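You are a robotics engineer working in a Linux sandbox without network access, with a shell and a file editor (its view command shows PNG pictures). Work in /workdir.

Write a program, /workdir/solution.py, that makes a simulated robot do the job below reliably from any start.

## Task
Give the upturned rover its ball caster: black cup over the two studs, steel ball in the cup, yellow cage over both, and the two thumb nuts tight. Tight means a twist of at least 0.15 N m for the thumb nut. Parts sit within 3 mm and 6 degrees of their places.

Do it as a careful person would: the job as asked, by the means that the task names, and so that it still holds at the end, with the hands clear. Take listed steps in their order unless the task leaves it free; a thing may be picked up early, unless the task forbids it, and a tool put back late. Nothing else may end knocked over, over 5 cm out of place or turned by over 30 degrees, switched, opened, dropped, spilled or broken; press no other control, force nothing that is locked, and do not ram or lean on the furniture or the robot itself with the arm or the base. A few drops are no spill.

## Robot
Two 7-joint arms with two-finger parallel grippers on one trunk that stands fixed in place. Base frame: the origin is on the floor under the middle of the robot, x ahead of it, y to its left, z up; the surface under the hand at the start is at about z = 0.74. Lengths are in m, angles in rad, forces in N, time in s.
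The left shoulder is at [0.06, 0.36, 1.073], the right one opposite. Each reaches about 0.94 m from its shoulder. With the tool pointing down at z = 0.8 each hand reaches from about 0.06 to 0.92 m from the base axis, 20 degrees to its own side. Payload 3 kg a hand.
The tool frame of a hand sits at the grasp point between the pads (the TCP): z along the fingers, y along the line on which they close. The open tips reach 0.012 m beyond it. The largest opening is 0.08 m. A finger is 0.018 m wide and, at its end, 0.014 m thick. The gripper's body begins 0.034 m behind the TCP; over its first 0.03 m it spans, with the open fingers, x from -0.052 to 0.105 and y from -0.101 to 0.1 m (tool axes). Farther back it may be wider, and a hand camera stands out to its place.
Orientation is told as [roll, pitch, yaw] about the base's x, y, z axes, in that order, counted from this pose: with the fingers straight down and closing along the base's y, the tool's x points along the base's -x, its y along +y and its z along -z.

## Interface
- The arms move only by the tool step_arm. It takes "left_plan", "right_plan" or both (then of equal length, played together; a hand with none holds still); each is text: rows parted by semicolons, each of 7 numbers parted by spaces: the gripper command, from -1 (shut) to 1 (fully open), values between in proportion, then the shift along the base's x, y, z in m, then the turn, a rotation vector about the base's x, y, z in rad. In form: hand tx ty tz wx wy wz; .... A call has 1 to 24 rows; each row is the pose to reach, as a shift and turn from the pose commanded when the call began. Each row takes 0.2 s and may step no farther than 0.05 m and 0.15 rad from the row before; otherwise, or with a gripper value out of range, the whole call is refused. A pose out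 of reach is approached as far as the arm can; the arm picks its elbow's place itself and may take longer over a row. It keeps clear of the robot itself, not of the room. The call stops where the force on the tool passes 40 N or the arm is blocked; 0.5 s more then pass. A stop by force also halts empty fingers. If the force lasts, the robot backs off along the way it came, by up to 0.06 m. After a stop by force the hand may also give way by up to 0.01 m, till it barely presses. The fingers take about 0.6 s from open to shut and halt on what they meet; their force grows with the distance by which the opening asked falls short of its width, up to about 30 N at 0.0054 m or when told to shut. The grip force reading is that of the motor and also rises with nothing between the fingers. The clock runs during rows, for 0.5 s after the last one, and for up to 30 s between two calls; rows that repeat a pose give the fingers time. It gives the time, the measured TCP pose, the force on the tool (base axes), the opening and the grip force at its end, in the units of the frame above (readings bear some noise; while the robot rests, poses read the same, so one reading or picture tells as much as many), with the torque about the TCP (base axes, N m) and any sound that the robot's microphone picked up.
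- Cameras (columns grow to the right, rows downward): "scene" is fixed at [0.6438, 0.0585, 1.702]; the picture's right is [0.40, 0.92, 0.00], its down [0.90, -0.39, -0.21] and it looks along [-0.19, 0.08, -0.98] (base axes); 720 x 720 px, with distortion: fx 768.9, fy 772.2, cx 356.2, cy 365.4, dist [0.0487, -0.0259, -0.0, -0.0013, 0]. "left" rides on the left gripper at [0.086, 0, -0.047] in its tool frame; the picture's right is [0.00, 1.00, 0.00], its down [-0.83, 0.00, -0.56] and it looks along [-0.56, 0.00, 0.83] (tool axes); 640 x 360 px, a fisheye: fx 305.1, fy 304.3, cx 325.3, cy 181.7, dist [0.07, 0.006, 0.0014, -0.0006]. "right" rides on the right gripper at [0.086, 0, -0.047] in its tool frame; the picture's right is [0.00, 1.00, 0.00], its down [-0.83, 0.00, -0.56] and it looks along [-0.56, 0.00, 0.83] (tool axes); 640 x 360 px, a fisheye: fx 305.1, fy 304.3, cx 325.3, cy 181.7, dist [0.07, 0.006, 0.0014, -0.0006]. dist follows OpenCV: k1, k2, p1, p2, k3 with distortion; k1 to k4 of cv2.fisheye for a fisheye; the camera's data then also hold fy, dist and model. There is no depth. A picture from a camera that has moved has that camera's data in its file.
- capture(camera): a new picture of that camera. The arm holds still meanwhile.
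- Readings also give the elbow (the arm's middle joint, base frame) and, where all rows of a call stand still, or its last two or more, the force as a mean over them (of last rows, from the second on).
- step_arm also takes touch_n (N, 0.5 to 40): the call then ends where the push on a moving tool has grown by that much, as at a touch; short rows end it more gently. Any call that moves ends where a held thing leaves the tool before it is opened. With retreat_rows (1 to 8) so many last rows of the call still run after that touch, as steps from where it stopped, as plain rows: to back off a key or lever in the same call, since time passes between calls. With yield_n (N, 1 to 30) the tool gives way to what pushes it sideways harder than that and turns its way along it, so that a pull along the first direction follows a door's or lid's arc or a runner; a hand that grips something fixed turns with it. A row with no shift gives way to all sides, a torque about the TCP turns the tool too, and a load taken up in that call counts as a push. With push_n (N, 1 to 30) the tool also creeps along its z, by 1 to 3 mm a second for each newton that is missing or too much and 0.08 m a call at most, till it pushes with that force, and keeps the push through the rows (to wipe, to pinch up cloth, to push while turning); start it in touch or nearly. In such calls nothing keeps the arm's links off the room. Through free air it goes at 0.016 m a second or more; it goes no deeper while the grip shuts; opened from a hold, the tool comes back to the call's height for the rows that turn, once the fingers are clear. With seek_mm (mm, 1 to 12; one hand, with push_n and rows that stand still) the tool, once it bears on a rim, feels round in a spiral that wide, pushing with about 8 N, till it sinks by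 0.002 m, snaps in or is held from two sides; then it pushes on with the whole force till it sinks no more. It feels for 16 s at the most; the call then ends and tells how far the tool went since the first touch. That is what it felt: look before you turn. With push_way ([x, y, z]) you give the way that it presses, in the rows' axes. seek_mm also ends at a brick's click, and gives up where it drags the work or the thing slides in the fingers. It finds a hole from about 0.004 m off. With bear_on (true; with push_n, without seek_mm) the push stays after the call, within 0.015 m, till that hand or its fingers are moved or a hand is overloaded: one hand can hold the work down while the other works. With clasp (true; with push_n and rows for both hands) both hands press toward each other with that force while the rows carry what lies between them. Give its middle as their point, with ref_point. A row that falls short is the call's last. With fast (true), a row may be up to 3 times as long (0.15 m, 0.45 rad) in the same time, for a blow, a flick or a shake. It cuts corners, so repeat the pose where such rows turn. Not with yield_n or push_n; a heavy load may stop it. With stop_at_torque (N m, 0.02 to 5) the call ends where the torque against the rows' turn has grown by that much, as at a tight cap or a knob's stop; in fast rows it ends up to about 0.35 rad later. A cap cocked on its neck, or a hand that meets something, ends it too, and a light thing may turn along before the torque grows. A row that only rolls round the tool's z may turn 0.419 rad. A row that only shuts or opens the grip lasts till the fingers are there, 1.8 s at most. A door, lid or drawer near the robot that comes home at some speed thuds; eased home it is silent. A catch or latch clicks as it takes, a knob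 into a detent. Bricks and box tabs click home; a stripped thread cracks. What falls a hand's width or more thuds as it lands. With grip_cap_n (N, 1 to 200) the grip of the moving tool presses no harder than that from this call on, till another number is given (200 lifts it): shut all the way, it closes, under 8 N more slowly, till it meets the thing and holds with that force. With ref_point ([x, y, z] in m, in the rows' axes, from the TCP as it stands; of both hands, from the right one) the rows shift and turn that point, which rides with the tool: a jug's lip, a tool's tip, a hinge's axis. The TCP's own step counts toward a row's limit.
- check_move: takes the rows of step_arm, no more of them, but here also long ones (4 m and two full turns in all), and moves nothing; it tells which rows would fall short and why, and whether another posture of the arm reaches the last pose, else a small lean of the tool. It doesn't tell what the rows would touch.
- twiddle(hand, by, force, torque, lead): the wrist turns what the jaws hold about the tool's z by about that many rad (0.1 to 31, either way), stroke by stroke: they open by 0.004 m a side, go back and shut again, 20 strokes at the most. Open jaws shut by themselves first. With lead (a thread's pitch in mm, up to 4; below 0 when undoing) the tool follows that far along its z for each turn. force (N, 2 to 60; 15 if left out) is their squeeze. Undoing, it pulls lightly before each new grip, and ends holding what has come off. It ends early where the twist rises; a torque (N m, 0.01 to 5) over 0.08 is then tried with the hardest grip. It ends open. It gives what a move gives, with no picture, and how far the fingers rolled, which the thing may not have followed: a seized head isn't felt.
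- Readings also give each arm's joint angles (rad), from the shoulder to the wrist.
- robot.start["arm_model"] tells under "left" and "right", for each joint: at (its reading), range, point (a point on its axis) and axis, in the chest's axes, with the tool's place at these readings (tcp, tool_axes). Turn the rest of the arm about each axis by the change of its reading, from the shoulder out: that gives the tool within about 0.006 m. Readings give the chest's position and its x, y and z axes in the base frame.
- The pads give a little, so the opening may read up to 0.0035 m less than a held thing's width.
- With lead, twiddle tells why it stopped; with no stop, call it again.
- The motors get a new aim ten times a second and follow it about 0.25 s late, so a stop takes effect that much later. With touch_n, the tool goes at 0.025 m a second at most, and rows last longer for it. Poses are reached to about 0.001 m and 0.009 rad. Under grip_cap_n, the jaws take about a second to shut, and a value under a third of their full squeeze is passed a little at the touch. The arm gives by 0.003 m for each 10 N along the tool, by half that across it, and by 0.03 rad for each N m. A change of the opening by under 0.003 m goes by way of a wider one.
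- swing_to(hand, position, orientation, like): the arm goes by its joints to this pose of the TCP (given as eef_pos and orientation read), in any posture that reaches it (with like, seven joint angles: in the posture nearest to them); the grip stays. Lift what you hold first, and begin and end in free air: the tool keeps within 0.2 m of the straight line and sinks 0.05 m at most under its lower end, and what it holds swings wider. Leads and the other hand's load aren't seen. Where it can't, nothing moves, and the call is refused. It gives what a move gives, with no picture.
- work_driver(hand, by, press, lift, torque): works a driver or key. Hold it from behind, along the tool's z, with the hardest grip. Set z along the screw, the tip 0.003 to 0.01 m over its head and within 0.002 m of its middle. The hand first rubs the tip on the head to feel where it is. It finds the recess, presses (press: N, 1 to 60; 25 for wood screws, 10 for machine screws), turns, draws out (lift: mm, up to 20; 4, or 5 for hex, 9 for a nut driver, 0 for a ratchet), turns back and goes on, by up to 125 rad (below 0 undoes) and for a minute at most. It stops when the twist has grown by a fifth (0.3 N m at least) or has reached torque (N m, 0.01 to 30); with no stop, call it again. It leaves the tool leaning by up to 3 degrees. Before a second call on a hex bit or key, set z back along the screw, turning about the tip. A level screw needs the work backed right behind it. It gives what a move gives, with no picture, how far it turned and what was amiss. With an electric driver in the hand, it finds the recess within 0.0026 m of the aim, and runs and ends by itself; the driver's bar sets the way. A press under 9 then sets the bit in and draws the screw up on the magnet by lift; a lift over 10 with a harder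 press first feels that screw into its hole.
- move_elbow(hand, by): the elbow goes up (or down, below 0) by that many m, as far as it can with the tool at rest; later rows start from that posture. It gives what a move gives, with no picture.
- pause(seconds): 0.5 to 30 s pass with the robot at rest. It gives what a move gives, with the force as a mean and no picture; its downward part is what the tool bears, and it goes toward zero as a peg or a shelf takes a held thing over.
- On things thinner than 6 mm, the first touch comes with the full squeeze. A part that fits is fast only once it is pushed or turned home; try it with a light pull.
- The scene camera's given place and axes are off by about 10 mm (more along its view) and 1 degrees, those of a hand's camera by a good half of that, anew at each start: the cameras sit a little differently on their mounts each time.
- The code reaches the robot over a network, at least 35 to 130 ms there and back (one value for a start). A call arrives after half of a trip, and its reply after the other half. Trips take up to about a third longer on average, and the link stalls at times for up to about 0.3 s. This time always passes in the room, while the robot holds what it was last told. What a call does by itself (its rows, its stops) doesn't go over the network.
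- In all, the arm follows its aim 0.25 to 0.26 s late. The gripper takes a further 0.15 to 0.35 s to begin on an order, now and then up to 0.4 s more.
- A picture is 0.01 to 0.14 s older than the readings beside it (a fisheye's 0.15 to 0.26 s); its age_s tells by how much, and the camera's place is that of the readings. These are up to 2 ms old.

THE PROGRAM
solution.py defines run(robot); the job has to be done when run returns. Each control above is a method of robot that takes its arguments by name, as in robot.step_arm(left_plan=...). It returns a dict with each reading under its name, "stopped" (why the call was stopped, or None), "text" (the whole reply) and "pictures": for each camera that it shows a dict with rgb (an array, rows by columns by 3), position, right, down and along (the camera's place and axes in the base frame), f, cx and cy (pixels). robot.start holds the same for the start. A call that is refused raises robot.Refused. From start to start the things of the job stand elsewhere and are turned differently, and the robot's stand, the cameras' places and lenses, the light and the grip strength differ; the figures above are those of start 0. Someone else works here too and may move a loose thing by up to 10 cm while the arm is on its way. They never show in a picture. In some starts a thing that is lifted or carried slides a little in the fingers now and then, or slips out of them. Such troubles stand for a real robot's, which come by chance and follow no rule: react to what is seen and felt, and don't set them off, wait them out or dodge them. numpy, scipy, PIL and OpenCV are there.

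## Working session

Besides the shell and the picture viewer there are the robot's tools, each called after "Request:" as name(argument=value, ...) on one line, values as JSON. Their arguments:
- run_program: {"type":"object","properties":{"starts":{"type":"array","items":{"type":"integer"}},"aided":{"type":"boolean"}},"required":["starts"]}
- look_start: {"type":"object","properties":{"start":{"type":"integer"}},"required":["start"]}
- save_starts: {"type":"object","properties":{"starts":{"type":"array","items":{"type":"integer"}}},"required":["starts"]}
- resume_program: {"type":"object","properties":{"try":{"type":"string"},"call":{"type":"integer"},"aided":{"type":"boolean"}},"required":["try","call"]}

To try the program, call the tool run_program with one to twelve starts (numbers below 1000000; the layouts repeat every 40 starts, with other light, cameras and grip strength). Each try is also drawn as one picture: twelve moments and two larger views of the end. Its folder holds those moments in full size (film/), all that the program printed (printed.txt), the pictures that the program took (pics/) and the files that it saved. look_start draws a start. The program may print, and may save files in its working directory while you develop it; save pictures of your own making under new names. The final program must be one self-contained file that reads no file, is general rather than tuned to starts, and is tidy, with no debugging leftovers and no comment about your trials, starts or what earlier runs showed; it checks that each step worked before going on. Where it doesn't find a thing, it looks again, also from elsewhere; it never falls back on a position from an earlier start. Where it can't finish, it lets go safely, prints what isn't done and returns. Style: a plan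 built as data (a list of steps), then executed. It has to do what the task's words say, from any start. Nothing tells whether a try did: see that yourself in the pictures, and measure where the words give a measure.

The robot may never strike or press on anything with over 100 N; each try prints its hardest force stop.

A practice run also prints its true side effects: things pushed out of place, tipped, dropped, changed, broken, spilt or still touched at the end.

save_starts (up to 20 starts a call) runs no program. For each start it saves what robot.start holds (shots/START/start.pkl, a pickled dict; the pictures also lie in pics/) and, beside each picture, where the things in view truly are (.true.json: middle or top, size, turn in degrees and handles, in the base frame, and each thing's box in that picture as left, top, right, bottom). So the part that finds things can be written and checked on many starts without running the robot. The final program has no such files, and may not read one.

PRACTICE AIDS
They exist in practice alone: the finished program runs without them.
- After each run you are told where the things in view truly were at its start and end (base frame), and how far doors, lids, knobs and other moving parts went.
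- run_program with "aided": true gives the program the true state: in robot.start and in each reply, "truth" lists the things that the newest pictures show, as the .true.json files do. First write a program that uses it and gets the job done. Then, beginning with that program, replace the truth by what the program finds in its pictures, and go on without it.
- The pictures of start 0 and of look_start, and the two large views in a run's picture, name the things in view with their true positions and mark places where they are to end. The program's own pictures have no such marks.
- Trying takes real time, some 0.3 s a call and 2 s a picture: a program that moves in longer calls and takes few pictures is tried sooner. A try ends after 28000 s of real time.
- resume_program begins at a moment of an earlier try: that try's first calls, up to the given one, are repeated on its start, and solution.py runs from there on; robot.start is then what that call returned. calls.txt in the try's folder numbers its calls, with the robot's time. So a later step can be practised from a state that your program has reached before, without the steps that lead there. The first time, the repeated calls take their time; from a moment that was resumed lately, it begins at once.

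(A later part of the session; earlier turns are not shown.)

```bash
cd /workdir; cat dev/src/f_job.py
```

```text
# ---------------------------------------------------------------- keeping track of things

SEARCH_AREA = np.array([0.38, -0.45]), np.array([1.05, 0.55])
SEARCH_POINTS = [(0.62, 0.05), (0.62, 0.30), (0.62, -0.22), (0.82, 0.22), (0.80, -0.10)]
PARTS = {"cup": 1, "ball": 1, "cage": 1, "nut": 2}
CLOSE_LOOK, WIDE_LOOK = 0.25, 0.36
MOVED_AT_MOST, SURVEY_ERROR = 0.14, 0.045

# The left hand's poses for calibrating its camera; those of the right hand are mirrored.
Look = namedtuple("Look", "turn aside height leans")
CALIBRATION_LOOKS = [Look(0.0, 0.0, 0.27, (0.4, 0.2, 0.0)), Look(1.0, 0.09, 0.20, (0.3, 0.0)),
                     Look(0.0, -0.11, 0.24, (0.3, 0.0)), Look(-1.1, -0.09, 0.20, (0.3, 0.0)),
                     Look(-0.1, 0.0, 0.15, (0.0,))]

# Where each part belongs in the rover's frame; a nut, until it is turned, rests on its thread.
Place = namedtuple("Place", "kind origin")
BALL_SEAT, NUT_START, NUT_SEAT = 0.0197, 0.0175, 2 * PLATE_THICKNESS
PLACES = {"cup": Place("cup", (0.0, 0.0, 0.0)),
          "ball": Place("ball", (0.0, 0.0, BALL_SEAT)),
          "cage": Place("cage", (0.0, 0.0, PLATE_THICKNESS)),
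          "first nut": Place("nut", (-STUD_X, 0.0, NUT_START)),
          "second nut": Place("nut", (STUD_X, 0.0, NUT_START))}


class Bench:
    """The hands, and what they have seen of the rover and the parts.

    A kind of part has strayed once one was lost; the place where that happened is kept.
    """

    def __init__(self, robot):
        self.robot = robot
        self.hands = [Hand(robot, "left"), Hand(robot, "right")]
        self.rover = None
        self.loose = []
        self.fitted = []
        self.strayed = {}
        self.mirages = []
        self.span = None
        self.rover_shift = np.zeros(3)

    def place_pose(self, name):
        return self.rover.pose @ Pose(PLACES[name].origin)

    def things(self, but=None):
        fitted = [Thing(PLACES[name].kind, self.place_pose(name)) for name in self.fitted]
        return [thing for thing in (self.rover, *self.loose, *fitted) if thing and thing is not but]

    def nearest_hand(self, point):
        return max(self.hands, key=lambda hand: hand.spare_reach(point))

    def hands_for(self, name):
        point = self.place_pose(name).origin + HOLDS[PLACES[name].kind].height * UP
        return [hand for hand in self.hands if hand.spare_reach(point) > LEAST_SPARE_REACH + 0.002]

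    def make_way_for(self, hand):
        for other in self.hands:
            if other is not hand:
                other.park()

    def take_up(self, hand):
        """Make this hand the working one."""
        self.make_way_for(hand)
        if not hand.mount.calibrated:
            self.calibrate(hand)

    def calibrate(self, hand):
        """Learn how the hand's camera sits from several views of the rover or of a plate."""
        plates = [part for part in self.loose if part.kind in PLATES - self.strayed.keys()]
        target = max([self.rover, *plates],
                     key=lambda thing: hand.spare_reach(middle(thing))
                     + (0.12 if thing is self.rover else 0.0))
        others, height = self.things(but=target), target.position[2]
        views, apparent = [], []
        for look in CALIBRATION_LOOKS:
            turn = hand.side * look.turn
            left = heading(hand.outward(middle(target)) + turn + np.pi / 2)
            point = middle(target) + hand.side * look.aside * left
            hand.travel(hand.vantage(point, look.height, turn, look.leans))
            view = hand.look()
            pose = recognise(target, view, MOVED_AT_MOST, others, FREE)
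            if pose:
                if flat_distance(pose.origin, target.position) > 0.03:
                    views, apparent = [], []
                target.pose = Pose.turned(at_height(pose.origin, height), pose.yaw)
                views.append(view)
                apparent.append(pose)
        if len(views) < 3:
            self.survey()
            raise Setback(f"the {hand.name} camera has too few views of the {target.kind}")
        result = fit(target, views, LEVEL if target is self.rover else UPRIGHT, others,
                     apparent=apparent)
        if result.support < LEAST_SUPPORT[target.kind]:
            hand.mount.error = np.zeros(6)
            raise Setback(f"the {hand.name} camera's views of the {target.kind} disagree")
        target.pose, hand.mount.calibrated = result.pose, True

    def overviews(self, first_at=None):
        """The table from the scene camera, then from the hands at several places."""
        self.make_way_for(None)
        yield View(self.robot.capture(camera="scene")["pictures"]["scene"], Mount())
        for spot in SEARCH_POINTS if first_at is None else [first_at, *SEARCH_POINTS]:
            point = at_height(spot, TABLE_Z)
            hand = self.nearest_hand(point)
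            self.make_way_for(hand)
            hand.travel(hand.vantage(point, WIDE_LOOK))
            yield hand.look()

    def new_sightings(self, kind, view):
        return new_sightings(kind, view, *SEARCH_AREA, self.things() + self.mirages,
                             kind in self.strayed)

    def on_deck(self, part):
        return part is not self.rover and part.position[2] > self.rover.position[2] - 0.01

    def recognise(self, thing, view, radius):
        return recognise(thing, view, radius, self.things(but=thing),
                         LEVEL if thing is self.rover else UPRIGHT,
                         thing.kind in self.strayed or self.on_deck(thing))

    def survey(self):
        """Find roughly where the rover and the loose parts are."""
        for view in self.overviews():
            found = sightings("rover", view, *SEARCH_AREA)
            if found and found[0].score > (0.6 if self.strayed else 0.8):
                break
        else:
            raise Setback("the rover is nowhere to be seen")
        self.rover = Thing("rover", found[0].pose)
        fitted = [PLACES[name].kind for name in self.fitted]
        self.loose = []
        for kind, count in PARTS.items():
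            found = self.new_sightings(kind, view)
            self.loose += [Thing(kind, seen.pose) for seen in found[:count - fitted.count(kind)]]
        if self.span is None:
            across = [thing.position[1] for thing in self.things()]
            self.span = min(across) - 0.2, max(across) + 0.125

    def examine(self, thing, hand):
        """Measure a thing from close by; the view, or None if the thing is not there."""
        self.take_up(hand)
        for _ in range(3):
            hand.travel(hand.vantage(middle(thing), CLOSE_LOOK))
            view = hand.look()
            pose = self.recognise(thing, view, MOVED_AT_MOST)
            if pose is None:
                return None
            moved, thing.pose = flat_distance(pose.origin, thing.position), pose
            if moved < SURVEY_ERROR:
                return view
        return None

    def locate_rover(self, hand=None):
        for _ in range(2):
            if self.examine(self.rover, hand or self.nearest_hand(middle(self.rover))):
                return
            self.survey()
        raise Setback("the rover does not show from close by")

    def locate_part(self, kind, near, placers):
        """A loose part of this kind, measured from close by, and the view of it."""
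        def examined(part):
            able = [hand for hand in placers if hand.spare_reach(part.position) > -0.02]
            return self.examine(part, self.nearest_hand(part.position) if len(able) != 1 else able[0])

        for part in sorted((part for part in self.loose if part.kind == kind),
                           key=lambda part: flat_distance(part.position, near)):
            view = examined(part)
            if view:
                return part, view
            self.loose = [other for other in self.loose if other is not part]
        self.locate_rover()
        for overview in self.overviews(self.strayed.get(kind)):
            for sighting in self.new_sightings(kind, overview)[:3]:
                part = Thing(kind, sighting.pose)
                view = examined(part)
                if view:
                    self.loose.append(part)
                    return part, view
        self.strayed.setdefault(kind, near)
        self.mirages = []
        raise Setback(f"no {kind} is to be seen")

    def doubt(self, part):
        """A stray part that cannot be taken may be something else; look at the rest first."""
        if part.kind in self.strayed and part in self.loose:
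            self.loose.remove(part)
            self.mirages.append(part)

    def rover_in(self, view):
        """The rover's pose in a view, if the view agrees with where it is believed to be."""
        result = fit(self.rover, [view], LEVEL, self.things(but=self.rover))
        agrees = (result.support >= LEAST_SUPPORT["rover"]
                  and flat_distance(result.pose.origin, self.rover.position) < 0.008)
        return result.pose if agrees else None

    def trim_rover(self, view):
        """Trim the rover's pose by a view from above its studs; tell whether it showed there."""
        pose = self.rover_in(view)
        self.rover.pose = pose or self.rover.pose
        return pose is not None

    def ground(self, view, centre, measured=None):
        """Map the table in a view; parts that are not where they should show are forgotten."""
        for part in [part for part in self.loose if part is not measured]:
            around = part.position + 0.04 * heading(YAWS[::3])
            if flat_distance(part.position, centre) < 0.3 and view.shows(view.project(around)).all():
                pose = self.recognise(part, view, SURVEY_ERROR)
                if pose:
                    part.pose = pose
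                else:
                    self.loose.remove(part)
        return Ground(view, centre, self.things(), measured)

    def wide_ground(self, hand, centre, measured=None):
        hand.travel(hand.vantage(at_height(centre, TABLE_Z), WIDE_LOOK))
        return self.ground(hand.look(), centre, measured)


# ---------------------------------------------------------------- picking and setting down

RELEASE_PLAY = 0.008
LAST_LOOK = 0.035
MEETING_POINT = np.array([0.55, 0.0, 1.0])


def shut_on(hand, part, grip):
    hand.set_opening(SHUT)
    if not hand.holds(HOLDS[part.kind].width):
        raise Setback(f"the fingers shut to {1000 * hand.width:.0f} mm on the {part.kind}")
    hand.held, hand.held_width = part, HOLDS[part.kind].width
    hand.grip = grip.shifted([0.0, -grip.origin[1], 0.0])


def release(hand):
    """Open just enough to let go."""
    hand.held = None
    hand.set_opening(min(FULL_OPENING, hand.width + RELEASE_PLAY))


def pick(bench, part, grasp, first_view):
    hand, pose = grasp.hand, grasp.pose
    bench.take_up(hand)
    hand.rise()
    hand.opening = HOLDS[part.kind].width + FINGER_PLAY
    above = pose.shifted(LAST_LOOK * part.pose.axes[:, 2])
    hand.move(Pose(at_height(above.origin, max(TRAVEL_Z, above.origin[2] + 0.025)), above.axes))
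    if hand.feel(above):
        raise Blocked(f"the hand touched something on its way down to the {part.kind}", pose)

    views = [first_view, hand.look()]
    spread = TUMBLED if part.kind in PLATES and part.kind in bench.strayed else UPRIGHT
    result = (fit_ball(part, views) if part.kind == "ball"
              else close_fit(part, views, spread, bench.things(but=part)))
    if (result.support < LEAST_SUPPORT[part.kind]
            or flat_distance(result.pose.origin, part.position) > 0.008):
        raise Setback(f"the {part.kind} is not where it was")
    pose = result.pose @ part.pose.inverse() @ pose
    part.pose = result.pose if part.kind in PLATES else Pose.turned(result.pose.origin, pose.yaw)

    hand.move(pose.shifted(LAST_LOOK * part.pose.axes[:, 2]))
    if hand.feel(pose):
        if hand.pose.origin[2] > pose.origin[2] + 0.003:
            raise Blocked(f"the hand touched something beside the {part.kind}", pose)
        hand.move(hand.aim.shifted(0.002 * UP))
    shut_on(hand, part, hand.pose.inverse() @ part.pose)
    bench.loose.remove(part)
    hand.put_back_at = hand.pose
    hand.rise()


def set_down(bench, hand, pose):
    """Lower the held part till the table bears it."""
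    part = hand.held
    hand.travel(Pose(at_height(pose.origin, TRAVEL_Z), pose.axes))
    touched = hand.feel(pose.shifted(-0.008 * UP), force=3.0)
    if not touched or hand.pose.origin[2] > pose.origin[2] + 0.012:
        raise Setback(f"the {part.kind} does not come to rest on the table")
    rest = hand.pose @ hand.grip
    part.pose = Pose.turned(rest.origin, rest.yaw)
    bench.loose.append(part)
    release(hand)
    hand.rise()


def tip_over(bench, nut, surroundings):
    """Lay down a nut that stands on its rim, by a push with the inside of a finger."""
    hand, start, end = best_tipping(nut, bench.hands, surroundings)
    bench.take_up(hand)
    hand.rise()
    hand.opening = HOLDS["nut"].width + FINGER_PLAY
    hand.move(Pose(at_height(start.origin, TRAVEL_Z), start.axes))
    if hand.feel(start) or hand.feel(end):
        raise Setback("the hand touched something beside the nut on its rim")
    hand.rise()


def fetch(bench, name):
    """Get the part for this place into a hand that can fit it, by way of the table if need be."""
    kind, pickers, failed = PLACES[name].kind, list(bench.hands), []
    made_room, relay_cost = False, RELAY_COST
    for _ in range(7):
        placers = bench.hands_for(name)
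        if not placers:
            raise Setback(f"neither hand reaches the place of the {name}")
        part, view = bench.locate_part(kind, bench.place_pose(name).origin, placers)
        if flat_distance(part.position, middle(bench.rover)) < 0.25 and not bench.rover_in(view):
            bench.locate_rover()
        ground = bench.ground(view, part.position, part)
        surroundings = Surroundings(part, bench.things(), ground, bench.span)
        if kind == "nut" and part.pose.slant > 1.0:
            tip_over(bench, part, surroundings)
            continue
        grasp = best_grasp(part, pickers, placers, surroundings, failed, relay_cost)
        if grasp is None:
            raise Setback(f"no hand can bring the {kind} to the rover")
        gap = bench.rover.distance(grasp.pose.to_world(PALM_POINTS), with_space_below=True).min()
        if gap < 0.001 and not bench.on_deck(part) and not made_room:
            made_room = True
            slide_rover_clear(bench, part)
            continue
        if not grasp.direct:
            receiver = grasp.hand if grasp.hand in placers else placers[0]
            rest = plan_relay(bench, grasp.hand, part, grasp, receiver)
            if rest is None:
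                pickers.remove(grasp.hand)
                continue
        try:
            pick(bench, part, grasp, view)
        except Blocked as blocked:
            print(f"  {blocked}; choosing another grasp")
            failed.append(blocked.pose)
< truncated lines 333-372 >
...nut"].width + FINGER_PLAY
    try:
        taker.travel(meeting @ Pose(0.1 * UP))
        taker.home_in(meeting @ Pose(0.035 * UP))
        if taker.feel(meeting):
            raise Setback("the hands touch before the nut is between them")
        shut_on(taker, nut, grip)
        taker.put_back_at = rest
        release(giver)
    finally:
        empty = giver if taker.held else taker
        empty.set_opening(HOLDS["nut"].width + FINGER_PLAY)
        empty.move(empty.aim @ Pose(0.1 * UP))
        empty.park()
    set_down(bench, taker, rest)


# ---------------------------------------------------------------- sliding the rover

def slide_rover(bench, shift):
    """Take the rover by a motor and slide it over the table."""
    options = []
    for hand in bench.hands:
        for motor in MOTORS:
            for turn in (0.0, np.pi):
                hold = Pose.turned([motor.x, motor.y, MOTOR_HEIGHT - 0.003], turn)
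                ends = [(bench.rover.pose @ hold).shifted(part * shift) for part in (0, 1)]
                if all(hand.reaches(end) for end in ends):
                    options.append((sum(awkwardness(hand, end) for end in ends), hand, hold))
    if not options:
        raise Setback("neither hand reaches the rover's motors")
    _, hand, hold = min(options, key=lambda option: option[0])
    bench.locate_rover(hand)
    pose = bench.rover.pose @ hold
    hand.opening = 2 * MOTOR_HALF_Y + FINGER_PLAY
    hand.move(Pose(at_height(pose.origin, TRAVEL_Z), pose.axes))
    if hand.feel(pose):
        raise Setback("the hand touched something on its way down to the motor")
    hand.set_opening(SHUT)
    if not hand.holds(2 * MOTOR_HALF_Y):
        raise Setback("the fingers missed the rover's motor")
    start, goal = hand.pose.origin, hand.pose.shifted(shift + 0.001 * UP)
    for _ in range(3):
        if not hand.feel(goal, force=25.0):
            break
    travelled = at_height(hand.pose.origin - start, 0.0)
    bench.rover_shift += travelled
    bench.rover.pose = bench.rover.pose.shifted(travelled)
    release(hand)
    bench.locate_rover(hand)


def slide_rover_clear(bench, part=None):
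    """Slide the rover to where both studs are within reach, and away from the part if given."""
    hand = bench.nearest_hand(middle(bench.rover))
    bench.take_up(hand)
    ground = bench.wide_ground(hand, middle(bench.rover))
    shift = best_rover_shift(bench.rover, bench.hands, bench.loose, ground, part)
    if shift is None:
        raise Setback("there is no room to slide the rover")
    if np.linalg.norm(shift) > 0.005:
        slide_rover(bench, shift)


def draw_rover_near(bench):
    for _ in range(3):
        if all(bench.hands_for(name) for name in PLACES):
            return
        slide_rover_clear(bench)
    raise Setback("the rover's studs stay out of reach")


def put_rover_back(bench):
    for _ in range(3):
        if np.linalg.norm(bench.rover_shift) < 0.012:
            return
        slide_rover(bench, -0.9 * bench.rover_shift)
    raise Setback("the rover does not slide back")


# ---------------------------------------------------------------- fitting the parts

IN_HAND = {"cup": np.array([0.002, 0.002, 0.002, 0.03, 0.02, 0.02]),
           "cage": np.array([0.002, 0.002, 0.002, 0.03, 0.02, 0.02]),
           "nut": np.array([0.0005, 0.0002, 0.0005, HELD_STILL, 0.01, HELD_STILL])}
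SEATED = {"cup": 0.002, "cage": 0.002, "nut": 0.003, "ball": 0.010}
STROKE = 0.8


def fitting_pose(bench, hand, name, turn):
    """The hand's pose that has the held part in its place."""
    return rolled(bench.place_pose(name), turn) @ hand.grip.inverse()


def fitting_turn(bench, hand, name):
    """The turn of the held part on the rover that suits the wrist and gives the best view."""
    kind = PLACES[name].kind
    turns = YAWS[::12] if kind != "ball" else YAWS[::6]
    side = -np.sign(PLACES[name].origin[0])
    best_view = bench.rover.pose.axes[:, 0] * side if kind == "nut" else bench.rover.pose.axes[:, 1]
    options = []
    for turn in turns:
        pose = fitting_pose(bench, hand, name, turn)
        if hand.reaches(pose, STROKE if kind == "nut" else 0.0):
            options.append((awkwardness(hand, pose) - pose.axes[:, 0] @ best_view, turn))
    if not options:
        raise Setback(f"the {hand.name} hand does not reach the place of the {name}")
    return min(options)[1]


def measure_grip(hand, view):
    """Find how the part sits in the fingers now."""
    kind = hand.held.kind
    if kind in IN_HAND:
        result = close_fit(Thing(kind, hand.pose @ hand.grip), [view], IN_HAND[kind])
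        if result.support >= LEAST_SUPPORT[kind]:
            hand.grip = hand.pose.inverse() @ result.pose


def line_up(bench, hand, name):
    """Hover over the place, measure part and rover together, and give the hand's goal."""
    def goal():
        return fitting_pose(bench, hand, name, turn)

    for _ in range(4):
        turn = fitting_turn(bench, hand, name)
        hover = Pose(at_height(goal().origin, TRAVEL_Z), goal().axes)
        hand.travel(hover)
        view = hand.look()
        measure_grip(hand, view)
        if not bench.trim_rover(view.without(hand.pose @ hand.grip, SOLIDS[hand.held.kind])):
            if not bench.examine(bench.rover, hand):
                raise Setback("the rover is not where it was")
        elif not hand.misses(Pose(at_height(goal().origin, TRAVEL_Z), goal().axes), 0.006, 0.05):
            return goal()
    raise Setback(f"the {name} does not line up with the rover")


def press_home(hand, goal):
    """Press the held part down; where it stands on the studs, feel round for them."""
    kind = hand.held.kind

    def stands_high():
        return hand.pose.origin[2] > goal.origin[2] + SEATED[kind]

    beyond = goal.shifted(-(SEATED[kind] + 0.002) * UP)
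    touched = hand.feel(beyond)
    if touched and kind != "ball":
        if stands_high():
            touched = hand.feel(beyond, force=8.0)
        if stands_high():
            hand.play([(SHUT, hand.aim)] * 2, push_n=8, seek_mm=3)
            hand.aim = hand.pose
    return touched


def seat(bench, hand, name):
    """Lower the held part onto its place."""
    kind, origin = PLACES[name]
    for _ in range(3):
        goal = line_up(bench, hand, name)
        clear = 0.005 + (SEATED[kind] if kind == "ball" else STUD_HEIGHT - origin[2])
        if not hand.feel(goal.shifted(clear * UP)):
            hand.home_in(goal.shifted(clear * UP))
            touched = press_home(hand, goal)
            height = hand.pose.origin[2] - goal.origin[2]
            if touched and abs(height) < SEATED[kind]:
                return
            if kind == "nut" and height < -SEATED[kind]:
                raise WrongWayUp(f"the {name} does not take the thread; turning it over")
        print(f"  the {name} stopped {1000 * (hand.pose.origin[2] - goal.origin[2]):.1f} mm "
              "from its seat; lining it up again")
        hand.rise()
    raise Setback(f"the {name} does not go down to its seat")


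def shows_in_place(bench, hand, name):
    """Look down on the rover and tell whether the part is in its place."""
    kind = PLACES[name].kind
    view = hand.look()
    if not bench.trim_rover(view):
        bench.locate_rover(hand)
        view = hand.look()
    place = bench.place_pose(name)
    if kind == "ball":
        return ball_shows_in_cup(view, place.origin)
    others = [thing for thing in bench.things() if thing.kind != kind]
    result = fit(Thing(kind, place), [view], LYING, others, reaches=(5, 3, 2, 2))
    return (result.support >= LEAST_SUPPORT[kind] and result.pose.slant < 0.06
            and np.linalg.norm(result.pose.origin - place.origin) < 0.003)


def fell_into_place(bench, name):
    """Whether a part that was lost is in its place; a nut, yellow on yellow, is felt for."""
    if PLACES[name].kind == "nut":
        return nut_gap(bench, *hover_over_stud(bench, name)) is not None
    hand = bench.hands_for(name)[0]
    bench.take_up(hand)
    hand.travel(hand.vantage(bench.place_pose(name).origin, 0.15))
    return shows_in_place(bench, hand, name)


def install(bench, name):
    """Fit a part and see that it is there; a nut is checked when it is turned."""
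    kind = PLACES[name].kind
    if name in bench.fitted:
        return
    draw_rover_near(bench)
    if kind in bench.strayed and fell_into_place(bench, name):
        bench.fitted.append(name)
        return
    hand = fetch(bench, name)
    if kind == "ball":
        centre = hand.grip.to_world(BALL_RADIUS * UP)
        hand.grip = Pose(centre - BALL_RADIUS * UP)
    try:
        seat(bench, hand, name)
    except WrongWayUp:
        turn_over(bench, hand)
        raise
    bench.fitted.append(name)
    release(hand)
    hand.rise()
    if kind != "nut" and not shows_in_place(bench, hand, name):
        bench.fitted.remove(name)
        bench.strayed[kind] = hand.pose.origin
        raise Setback(f"the {name} does not show in its place")


# ---------------------------------------------------------------- tightening the nuts

NUT_OPENING = 0.032
NUT_GRASP = NUT_SEAT + 0.0145
MOST_STROKES = 34
WANTED_TWIST, LEAST_TWIST = 0.25, 0.19


def twist(hand):
    return hand.reading("wrist_torque")[2]


def regrip(hand, pose):
    """Open, roll back to the pose and shut on the nut again."""
    back = hand.path(pose, ROW_SHIFT, ROW_ROLL)
    stopped = hand.play([(NUT_OPENING, hand.aim), *[(NUT_OPENING, way) for way in back],
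                         (NUT_OPENING, pose), (SHUT, pose)])
    if stopped or not hand.holds(2 * NUT_RADIUS):
        raise Setback(f"the fingers do not find the nut ({stopped or 'nothing in them'})")


def run_down(hand, centre):
    """Turn the nut stroke by stroke until it resists."""
    for _ in range(MOST_STROKES):
        regrip(hand, rolled(centre, STROKE))
        stopped = hand.follow(rolled(centre, -STROKE), row_turn=ROW_ROLL, stop_at_torque=0.15)
        if stopped or twist(hand) > 0.12:
            return
    raise Setback("the nut turns without getting tight")


def snug_up(hand, centre):
    """Turn on in small steps and give the twist that the nut then holds against."""
    regrip(hand, rolled(centre, STROKE - 0.1))
    twists = []
    for angle in np.arange(STROKE - 0.18, -STROKE, -0.08):
        hand.play([(SHUT, rolled(centre, angle))])
        twists.append(twist(hand))
        held = float(np.median(twists[-3:])) if len(twists) >= 3 else 0.0
        if held >= WANTED_TWIST:
            break
    return held


def hover_over_stud(bench, name):
    """Bring a hand over the stud; give it and the pose in which it would turn the nut."""
    hand = min(bench.hands_for(name), key=lambda hand: hand.aim.origin[2])
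    bench.take_up(hand)
    hand.rise()
    hand.grip, hand.opening = Pose([0.0, 0.0, NUT_START - NUT_GRASP]), NUT_OPENING
    for _ in range(2):
        turn = fitting_turn(bench, hand, name)
        pose = fitting_pose(bench, hand, name, turn)
        hand.move(Pose(at_height(pose.origin, TRAVEL_Z), pose.axes))
        if bench.trim_rover(hand.look()):
            return hand, fitting_pose(bench, hand, name, turn)
        bench.locate_rover(hand)
    raise Setback("the rover is not where it was")


def nut_gap(bench, hand, centre):
    """Feel with the fingertips how far a nut stands above the cage, if there is one."""
    top = bench.rover.position[2] + NUT_SEAT + NUT_HEIGHT + FINGERTIP
    hand.move(Pose(at_height(centre.origin, top + 0.014), centre.axes))
    hand.set_opening(0.012)
    touched = hand.feel(Pose(at_height(centre.origin, top - 0.004), centre.axes), force=3.0)
    gap = hand.pose.origin[2] - top
    hand.rise()
    return gap if touched else None


def tighten(bench, name):
    install(bench, name)
    draw_rover_near(bench)
    hand, centre = hover_over_stud(bench, name)
    if hand.feel(centre):
        raise Setback(f"the hand touched something on its way down to the {name}")
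    hand.home_in(centre)
    centre = hand.aim
    hand.set_opening(SHUT)
    if hand.width < 2 * NUT_RADIUS - WIDTH_TOLERANCE:
        bench.fitted.remove(name)
        bench.strayed["nut"] = centre.origin
        raise Setback(f"the {name} is not on its stud")
    for _ in range(3):
        run_down(hand, centre)
        held = snug_up(hand, centre)
        if held >= LEAST_TWIST:
            break
    hand.set_opening(NUT_OPENING)
    hand.move(centre)
    gap = nut_gap(bench, hand, centre)
    if gap is None or gap > 0.002 or held < LEAST_TWIST:
        raise Setback(f"the {name} is not tight")
    print(f"  the {name} holds against {held:.2f} N m, {1000 * gap:.1f} mm above the cage")


# ---------------------------------------------------------------- the job

Step = namedtuple("Step", "what action arguments")
ATTEMPTS = 8


def find_things(bench):
    bench.survey()
    bench.locate_rover()


def clear_hands(bench):
    bench.make_way_for(None)


def make_plan():
    return [
        Step("find the rover and the parts", find_things, ()),
        Step("put the cup over the studs", install, ("cup",)),
        Step("put the ball in the cup", install, ("ball",)),
        Step("put the cage over both", install, ("cage",)),
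        Step("put the first nut on its stud", install, ("first nut",)),
        Step("tighten the first nut", tighten, ("first nut",)),
        Step("put the second nut on its stud", install, ("second nut",)),
        Step("tighten the second nut", tighten, ("second nut",)),
    ]


def make_ending():
    """What is done in any case, also when the job could not be finished."""
    return [
        Step("let go", let_go, ()),
        Step("leave the rover where it stood", put_rover_back, ()),
        Step("take the hands away", clear_hands, ()),
    ]


def let_go(bench):
    """Empty both hands without dropping anything, and raise them."""
    for hand in bench.hands:
        hand.settle()
        hand.aim = hand.pose
        part = hand.held
        if part and hand.holds(hand.held_width):
            set_down(bench, hand, hand.put_back_at)
        elif part:
            bench.strayed[part.kind], hand.held = hand.pose.origin, None
        if hand.opening == SHUT:
            release(hand)
        hand.rise()


def carry_out(bench, step):
    """Try a step till it has worked; tell whether it has."""
    print(step.what)
    for attempt in range(ATTEMPTS):
        try:
            if attempt:
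                let_go(bench)
            step.action(bench, *step.arguments)
            return True
        except (Setback, bench.robot.Refused) as setback:
            print(f"  {setback}")
    return False


def run(robot):
    bench = Bench(robot)
    left_to_do = make_plan()
    while left_to_do and carry_out(bench, left_to_do[0]):
        left_to_do.pop(0)
    left_to_do += [step for step in make_ending() if not carry_out(bench, step)]
    if left_to_do:
        print("Not done: " + "; ".join(step.what for step in left_to_do))
    else:
        print("The caster is fitted and both nuts are tight.")
```

```bash
cd /workdir; sed -n 325,378p dev/src/f_job.py; cat dev/src/d_hand.py
```

```text
            if rest is None:
                pickers.remove(grasp.hand)
                continue
        try:
            pick(bench, part, grasp, view)
        except Blocked as blocked:
            print(f"  {blocked}; choosing another grasp")
            failed.append(blocked.pose)
            grasp.hand.rise()
            continue
        except Setback:
            bench.doubt(part)
            raise
        if grasp.direct:
            return grasp.hand
        set_down(bench, grasp.hand, rest)
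        failed, relay_cost = [], relay_cost + RELAY_COST
    raise Setback(f"no hand gets a good hold of the {kind}")


def plan_relay(bench, hand, part, grasp, receiver):
    """Look with a hand for a spot to leave the grasped part, for the receiver to take it up."""
    bench.take_up(hand)
    toward = heading(receiver.outward(part.position))
    lack = max(0.0, 0.08 - receiver.spare_reach(part.position))
    ground = bench.wide_ground(hand, part.position - lack * toward, part)
    surroundings = Surroundings(part, bench.things(), ground, bench.span)
    return best_set_down(part, grasp, receiver, surroundings)


def turn_over(bench, giver):
    """Pass the held nut to the other hand, which takes it from behind and lays it down."""
    nut = giver.held
    taker = next(hand for hand in bench.hands if hand is not giver)
    upright = Grasp(0.0, taker, grasp_pose(nut, 0.0, 0.0), direct=False)
    rest = plan_relay(bench, giver, nut, upright, giver)
    if rest is None:
        raise Setback("there is no free spot to lay the nut down")

    def facing(hand):
        return rotation([-hand.side * np.pi / 2, 0.0, 0.0]) @ rotation(np.pi / 4 * UP)

    giver.travel(Pose(MEETING_POINT, facing(giver)))
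    giver.settle()
    grip = Pose(-HOLDS["nut"].height * UP)
    meeting = Pose(giver.pose.to_world(giver.grip.origin), facing(taker))
    meeting = meeting @ Pose(-NUT_HEIGHT * UP) @ grip.inverse()
    taker.opening = HOLDS["nut"].width + FINGER_PLAY
    try:
        taker.travel(meeting @ Pose(0.1 * UP))
        taker.home_in(meeting @ Pose(0.035 * UP))
        if taker.feel(meeting):
            raise Setback("the hands touch before the nut is between them")
        shut_on(taker, nut, grip)
# ---------------------------------------------------------------- moving a hand

ROW_SHIFT, ROW_TURN, ROW_ROLL, MOST_ROWS = 0.035, 0.14, 0.4, 20
TRAVEL_Z = 0.88
SHUT = 0.0
WIDTH_TOLERANCE = 0.004

# The wrist lies this far up the tool and off its axis, and the arm holds it this far at most.
WRIST_HEIGHT, WRIST_OFFSET, ARM_LENGTH = 0.22, 0.088, 0.718
LEAST_SPARE_REACH = 0.008
WRIST_MIDDLE, WRIST_RANGE = 0.8, 2.6
CAMERA_PLACE, CAMERA_TILT = np.array([-0.086, 0.0, 0.047]), 0.594


class Hand:
    """One arm with its gripper and camera."""

    def __init__(self, robot, name):
        self.robot, self.name = robot, name
        self.side = 1 if name == "left" else -1
        self.readings = robot.start
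        self.aim = self.pose
        self.opening = FULL_OPENING
        self.mount = Mount()
        self.held = None
        self.held_width = None
        self.grip = None
        self.put_back_at = None

    def reading(self, key):
        return self.readings[f"{self.name}_{key}"]

    @property
    def pose(self):
        return Pose(self.reading("eef_pos"),
                    Rotation.from_euler("xyz", self.reading("orientation")).as_matrix())

    @property
    def width(self):
        return self.reading("grip_width")

    def holds(self, width):
        return abs(self.width - width) < WIDTH_TOLERANCE

    def outward(self, point):
        return bearing(point - SHOULDER[self.name])

    def spare_reach(self, points, up=UP):
        """How much farther the arm could stretch with its grasp point at these points."""
        span = points + WRIST_HEIGHT * up - SHOULDER[self.name]
        along = span @ up
        across = np.linalg.norm(span - np.multiply.outer(along, up), axis=-1)
        return ARM_LENGTH - np.hypot(across - WRIST_OFFSET, along)

    def wrist_turn(self, pose):
        """How far the last joint is from the middle of its range."""
        return wrap(pose.yaw - self.outward(pose.origin) + self.side * WRIST_MIDDLE)

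    def reaches(self, pose, sweep=0.0):
        return (self.spare_reach(pose.origin, pose.axes[:, 2]) > LEAST_SPARE_REACH
                and abs(self.wrist_turn(pose)) + sweep < WRIST_RANGE)

    def within_reach(self, pose, spare):
        """The pose, drawn toward the shoulder as far as needed."""
        lack = max(0.0, spare - self.spare_reach(pose.origin, pose.axes[:, 2]))
        return pose.shifted(-lack * heading(self.outward(pose.origin)))

    def path(self, goal, row_shift, row_turn):
        """Poses from the present aim to the goal, turning the way that the wrist can."""
        ends = []
        for pose in (self.aim, goal):
            yaw = self.outward(pose.origin) - self.side * WRIST_MIDDLE + self.wrist_turn(pose)
            ends.append(np.array([*pose.origin, yaw,
                                  *rotation_vector(rotation(-yaw * UP) @ pose.axes)]))
        change = ends[1] - ends[0]
        count = int(max(np.linalg.norm(change[:3]) / row_shift,
                        (abs(change[3]) + np.linalg.norm(change[4:])) / row_turn)) + 1
        return [self.within_reach(Pose(way[:3], rotation(way[3] * UP) @ rotation(way[4:])), 0.004)
                for way in np.linspace(*ends, count + 1)[1:]]

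    def play(self, rows, **options):
        """Run rows of (opening, pose) and tell why they were stopped, if they were."""
        numbers = [[2 * opening / FULL_OPENING - 1, *(pose.origin - self.aim.origin),
                    *rotation_vector(pose.axes @ self.aim.axes.T)] for opening, pose in rows]
        plan = ";".join(" ".join(f"{number:.5f}" for number in row) for row in numbers)
        self.readings = self.robot.step_arm(**{f"{self.name}_plan": plan}, **options)
        self.opening, self.aim = rows[-1]
        if self.readings["stopped"]:
            self.aim = self.pose
        if self.held and not self.holds(self.held_width):
            raise Setback(f"the {self.held.kind} slipped out")
        return self.readings["stopped"]

    def follow(self, goal, row_shift=ROW_SHIFT, row_turn=ROW_TURN, **options):
        rows = [(self.opening, pose) for pose in self.path(goal, row_shift, row_turn)]
        for first in range(0, len(rows), MOST_ROWS):
            stopped = self.play(rows[first:first + MOST_ROWS], **options)
            if stopped:
                return stopped
        return None

    def misses(self, goal, shift, turn):
        return (np.linalg.norm(self.pose.origin - goal.origin) > shift
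                or np.linalg.norm(rotation_vector(self.pose.axes @ goal.axes.T)) > turn)

    def move(self, goal):
        """Go through free air."""
        for _ in range(3):
            stopped = self.follow(goal)
            if stopped:
                raise Setback(f"the {self.name} hand was stopped: {stopped}")
            if not self.misses(goal, 0.006, 0.05):
                return
            self.settle()
            if not self.misses(goal, 0.006, 0.05):
                return
            self.aim = self.pose
        raise Setback(f"the {self.name} hand does not get to its goal")

    def feel(self, goal, force=4.0):
        """Go slowly, and tell whether a touch ended the move."""
        return bool(self.follow(goal, row_shift=0.005, touch_n=force))

    def settle(self):
        self.readings = self.robot.pause(seconds=0.5)
        self.aim = self.aim.nudged(0.5 * np.concatenate(
            [self.aim.to_local(self.pose.origin),
             rotation_vector(self.aim.axes.T @ self.pose.axes)]))

    def home_in(self, goal):
        """Trim the hand's pose onto a goal that is close by."""
        for _ in range(4):
            self.settle()
            if not self.misses(goal, 0.0006, 0.008):
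                return
            self.move(goal)

    def rise(self):
        if self.aim.origin[2] < TRAVEL_Z - 0.02:
            self.move(Pose(at_height(self.aim.origin, TRAVEL_Z), self.aim.axes))

    def travel(self, goal):
        self.rise()
        if self.misses(goal, 0.002, 0.02):
            self.move(goal)

    def set_opening(self, opening):
        self.play([(opening, self.aim)])

    def look(self):
        self.settle()
        picture = self.robot.capture(camera=self.name)["pictures"][self.name]
        return View(picture, self.mount).without(self.pose, finger_solids(self.width))

    def vantage(self, point, height, turn=0.0, leans=(0.4, 0.2, 0.0)):
        """A pose that has the point in mid-picture, from as nearly above as the arm allows."""
        yaw = self.outward(point) + turn
        for lean in leans:
            eye = point + height * (UP - np.tan(CAMERA_TILT - lean - 0.08) * heading(yaw))
            pose = Pose.turned(eye, yaw, lean) @ Pose(-CAMERA_PLACE)
            pose = Pose(at_height(pose.origin, max(pose.origin[2], TRAVEL_Z)), pose.axes)
            if self.spare_reach(pose.origin, pose.axes[:, 2]) > 0.02:
                break
        return self.within_reach(pose, 0.02)

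    def park(self):
        self.travel(Pose([0.38, 0.42 * self.side, 1.08]))
```

```bash
cd /workdir; cat dev/lg.sh dev/sk.sh; dev/lg.sh 025_start30 200 | grep -v "stops so far" | sed -n 1,200p | grep -n "second nut" | head; cat dev/debug.py
```

```text
#!/bin/bash
# compact log
sed -e 's/the force on the tool changed by as much as was asked.*/touch/' -e 's/the commanded pose.*//' -e 's/ sl 0.000//' -e 's/  */ /g' /workdir/runs/$1/log.txt | grep -v 'ground/recognise\|calibrate/recognise' | cut -c1-${2:-170}
#!/bin/bash
# seats: every touch call + seeks, compact
for r in "$@"; do grep -B1 "'touch_n': 8\|seek_mm" /workdir/runs/$r/calls_log.txt | python3 -c "
import sys,re
out=[]
for l in sys.stdin:
    if not l.startswith('#'): out.append('|'); continue
    z=re.search(r'p=\[[^,]*,[^,]*, ([^\]]*)\]',l).group(1)
    out.append(('S' if 'seek' in l else 'P' if \"'touch_n': 8\" in l else 'w'+re.search(r'w=0.0(\d\d)',l).group(1)+' ')+z[1:]+(re.search(r'touch: (\[[^\]]*\])',l).group(1).replace('0.0','') if 'touch: ' in l else ''))
print('$r',*out)
"; done
59:put the second nut on its stud
65: the second nut stopped 12.5 mm from its seat; lining it up again
68: the second nut stopped 5.7 mm from its seat; lining it up again
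106:Not done: put the second nut on its stud; tighten the second nut


# ======== dev wrapper
import sys as _sys, time as _time, builtins as _b
_logf=open('log.txt','w')
def _p(*a): _b.print(*a,file=_logf,flush=True)
def print(*a):
    _p(*a)
    if str(a[0]).startswith(('  ','Not done','The caster')): _b.print(*a)
np.set_printoptions(precision=4, suppress=True, linewidth=200)
_NAME={'rover':'upturned rover','cup':'caster cup','cage':'caster cage','nut':'thumb nut','ball':'steel ball'}
class _Spy:
    def __init__(s, robot):
        s._r=robot; s.start=robot.start; s.Refused=robot.Refused; s.n=0; s.t=0; s.truth=robot.start.get('truth') or []; s.log=open('calls_log.txt','w'); s.seen={}
    def __getattr__(s,k):
        f=getattr(s._r,k)
        def g(**kw):
            s.n+=1; r=f(**kw); s.t=r.get('t',s.t)
            if r.get('truth'): s.truth=r['truth']
            h='left' if 'left_plan' in kw else 'right' if 'right_plan' in kw else None
            extra=[l for l in r['text'].split('\n') if l and not l.startswith(('left_','right_','chest','t:')) and 'joints allow' not in l] if k!='capture' else ''
            o={a:b for a,b in kw.items() if not a.endswith('plan')}
            line=f"#{s.n} t={s.t} {k} {o} "
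            if h: line+=f"{h} rows={kw[h+'_plan'].count(';')+1} p={r[h+'_eef_pos']} o={r[h+'_orientation']} F={r[h+'_force']} T={r[h+'_wrist_torque']} w={r[h+'_grip_width']} "
            s.log.write(line+str(extra)+'\n'); s.log.flush()
            if extra and not (r.get('stopped') and 'touch' in str(r['stopped']) and len(extra)==1): _p('    ',f'#{s.n} t={s.t}',str(extra)[:260])
            if k=='capture':
                for p in r['pictures'].values(): p['tag']=f"{int(s.t):03d}{kw['camera'][0]}"
            return r
        return g
_spy=None; _fits=[]
_fit=fit
def fit(thing,views,spread,others=(),**kw):
    r=_fit(thing,views,spread,others,**kw)
    if not _sys._getframe(1).f_code.co_name.startswith('<') and _sys._getframe(1).f_code.co_name!='best': _note(thing,views,spread,others,kw,r,_sys._getframe(1).f_code.co_name,_sys._getframe(2).f_code.co_name)
    return r
def _wrapfit(name):
    f=globals()[name]
    def g(thing,view,others):
        r=f(thing,view,others); _note(thing,[view],UPRIGHT,others,{},r,name,'tilted'); return r
    globals()[name]=g
_wrapfit('fit_on_rim'); _wrapfit('fit_propped')
def _note(thing,views,spread,others,kw,r,who,who2):
    T=[t for t in _spy.truth if t['name']==_NAME[thing.kind] and 'foot_top_z' in t]; e=''
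    if T:
        def err(t):
            p=Pose.turned(t['centre'],np.radians(t.get('yaw',0)))
            o=at_height(p.to_world([0,-.056,0]),.79) if thing.kind=='rover' else at_height(p.origin,t['foot_top_z'][0])
            return (r.pose.origin-o)*1000
        e=' err '+str(np.round(min(map(err,T),key=np.linalg.norm),1))
    _p(f"      fit {who2}/{who} {thing.kind} {[v.lens.get('tag') for v in views]} sup {r.support:.2f} at {r.pose.origin} yaw {r.pose.yaw:.3f} sl {r.pose.slant:.3f} moved {np.round(1000*(r.pose.origin-thing.position),1)}{e}"+(f" mount {views[0].mount.error}" if 'apparent' in kw else ''))
    _fits.append(dict(who=who,who2=who2,kind=thing.kind,pose=(thing.pose.origin,thing.pose.axes),out=(r.pose.origin,r.pose.axes),sup=r.support,spread=spread,kw={k:v for k,v in kw.items() if k!='apparent'},
        others=[(o.kind,o.pose.origin,o.pose.axes) for o in others],truth=T,
        views=[(v.lens.get('tag'),np.array(v.lens['position']),v.mount.error.copy(),np.packbits(v.usable)) for v in views]))
    return r
_fb=fit_ball
def fit_ball(thing,views):
    r=_fb(thing,views)
    if len(views)>1:
        T=[t for t in _spy.truth if t['name']=='steel ball']
        _p(f"      ball {[v.lens.get('tag') for v in views]} sup {r.support:.2f} at {r.pose.origin} moved {np.round(1000*(r.pose.origin-thing.position),1)} err {T and np.round(1000*(r.pose.origin+BALL_RADIUS*UP-T[0]['centre']),1)}")
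    return r
_cf=close_fit
def close_fit(thing,views,spread,others=()):
    global fit
    keep,fit=fit,_fit
    try: r=_cf(thing,views,spread,others)
    finally: fit=keep
    _note(thing,views,spread,others,{},r,_sys._getframe(1).f_code.co_name,_sys._getframe(2).f_code.co_name); return r
_bg=best_grasp
def best_grasp(part,hands,placers,surroundings,*a,**kw):
    g=_bg(part,hands,placers,surroundings,*a,**kw)
    if g and len(hands)==2: _p(f"    grasp #{_spy.n} {part.kind} {g.hand.name} cost {g.cost:.1f} crowd {surroundings.crowding(g.pose):.1f} yaw {g.pose.yaw:.2f} lean {-np.arcsin(g.pose.axes[2,0]):.2f} direct {g.direct}")
    return g
_sd=best_set_down
def best_set_down(*a):
    p=_sd(*a); _p('    set down at',p and p.origin); return p
_rs=best_rover_shift
def best_rover_shift(*a):
    p=_rs(*a); _p('    rover shift',p); return p
_co=carry_out
def carry_out(bench,step):
    _p(f'== #{_spy.n} t={_spy.t}'); return _co(bench,step)
_run=run
def run(robot):
    global _spy
    import pickle,gzip
    _spy=_Spy(robot)
    try: _run(_spy)
    finally:
        pickle.dump(_fits,gzip.open('fits.pkl.gz','wb')); _p('end',_spy.n,_spy.t)
```

```bash
cd /workdir; dev/lg.sh 025_start30 240 | grep -v "stops so far" | sed -n 59,80p; grep -n "stopped\|40 N" runs/025_start30/calls_log.txt | head -3 | cut -c1-500
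```

```text
put the second nut on its stud
 fit recognise/recognise nut ['376l'] sup 0.90 at [0.5222 0.185 0.7414] yaw -0.000 moved [ 0. 0.2 -1.1] err [ 0.2 -1. 1.4]
 grasp #228 nut left cost 0.8 crowd 0.7 yaw -0.00 lean -0.00 direct True
 fit fetch/pick nut ['376l', '384l'] sup 0.78 at [0.5223 0.185 0.7405] yaw 0.000 moved [ 0.1 -0.1 -0.9] err [ 0.3 -1. 0.5]
 fit line_up/measure_grip nut ['394l'] sup 0.18 at [ 0.6778 -0.0507 0.867 ] yaw -1.433 sl 0.004 moved [-0.1 -0. 0.1] err [-0.2 -0.7 7. ]
 fit trim_rover/rover_in rover ['394l'] sup 0.86 at [ 0.6874 -0.1053 0.79 ] yaw 1.701 moved [ 1. -3.9 0. ] err [-0. -1.1 0. ]
 the second nut stopped 12.5 mm from its seat; lining it up again
 fit line_up/measure_grip nut ['400l'] sup 0.22 at [ 0.6815 -0.0526 0.8662] yaw -1.442 sl 0.005 moved [-0.1 1.1 -0. ] err [-0.5 0.4 7.2]
 fit trim_rover/rover_in rover ['400l'] sup 0.85 at [ 0.6874 -0.1052 0.79 ] yaw 1.701 moved [-0.1 0.1 0. ] err [-0.1 -1. 0. ]
 the second nut stopped 5.7 mm from its seat; lining it up again
 fit line_up/measure_grip nut ['425l'] sup 0.24 at [ 0.6831 -0.0533 0.8679] yaw -1.440 sl 0.004 moved [ 1. -0. 0.1] err [ 1.1 -2.3 14.9]
 fit trim_rover/rover_in rover ['425l'] sup 0.16 at [ 0.6876 -0.1144 0.79 ] yaw 1.581 moved [ 0.2 -9.3 -0. ] err [-10.3 -35.4 0. ]
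 the nut slipped out
 fit trim_rover/rover_in rover ['434l'] sup 0.00 at [ 0.6874 -0.1052 0.79 ] yaw 1.701 moved [0. 0. 0.] err [ 535.6 -716.9 0. ]
 fit recognise/recognise rover ['437l'] sup 0.21 at [ 0.8185 -0.0467 0.79 ] yaw -0.671 moved [-3.3 2.6 -0. ] err [ 666.8 -658.4 -0. ]
 fit recognise/recognise rover ['475l'] sup 0.20 at [ 0.8357 -0.03 0.79 ] yaw -0.735 moved [14.7 -1.7 0. ] err [ 683.9 -641.7 0. ]
 the rover does not show from close by
 fit recognise/recognise nut ['514l'] sup 0.21 at [0.8554 0.1231 0.79 ] yaw -0.000 moved [-2.4 -1.2 -0. ] err [ 669.4 -527.9 728. ]
 fit tilted/fit_on_rim nut ['514l'] sup 0.58 at [0.8566 0.1167 0.8024] yaw 2.360 sl 1.571 moved [-1.2 -7.6 12.4] err [ 670.6 -534.3 740.4]
 rover shift None
 there is no room to slide the rover
 fit recognise/recognise nut ['518l'] sup 0.21 at [0.8554 0.125 0.79 ] yaw 2.360 moved [-2.5 0.6 -0. ] err [ 669.4 -526. 728. ]
54:#54 t=82.7 step_arm {'touch_n': 4.0} left rows=7 p=[0.6863, -0.1035, 0.8101] o=[0.001, -0.005, -1.44] F=[0.6, -0.5, 0.3] T=[0.01, 0.0, -0.03] w=0.0291 ["stopped in row 7 (left hand): the force on the tool changed by as much as was asked; the commanded pose now lies on the row's line, as far along as the tool got"]
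82:#82 t=118.1 step_arm {'touch_n': 4.0} left rows=6 p=[0.686, -0.1027, 0.8324] o=[-0.003, 0.004, -3.009] F=[1.6, 0.3, -0.9] T=[0.02, -0.03, 0.03] w=0.0238 ["stopped in row 4 (left hand): the force on the tool changed by as much as was asked; the commanded pose now lies on the row's line, as far along as the tool got"]
106:#106 t=153.4 step_arm {'touch_n': 4.0} left rows=6 p=[0.6868, -0.1037, 0.8197] o=[0.002, -0.009, -1.428] F=[0.1, -0.5, -0.1] T=[0.0, 0.03, 0.0] w=0.0387 ["stopped in row 6 (left hand): the force on the tool changed by as much as was asked; the commanded pose now lies on the row's line, as far along as the tool got"]
```

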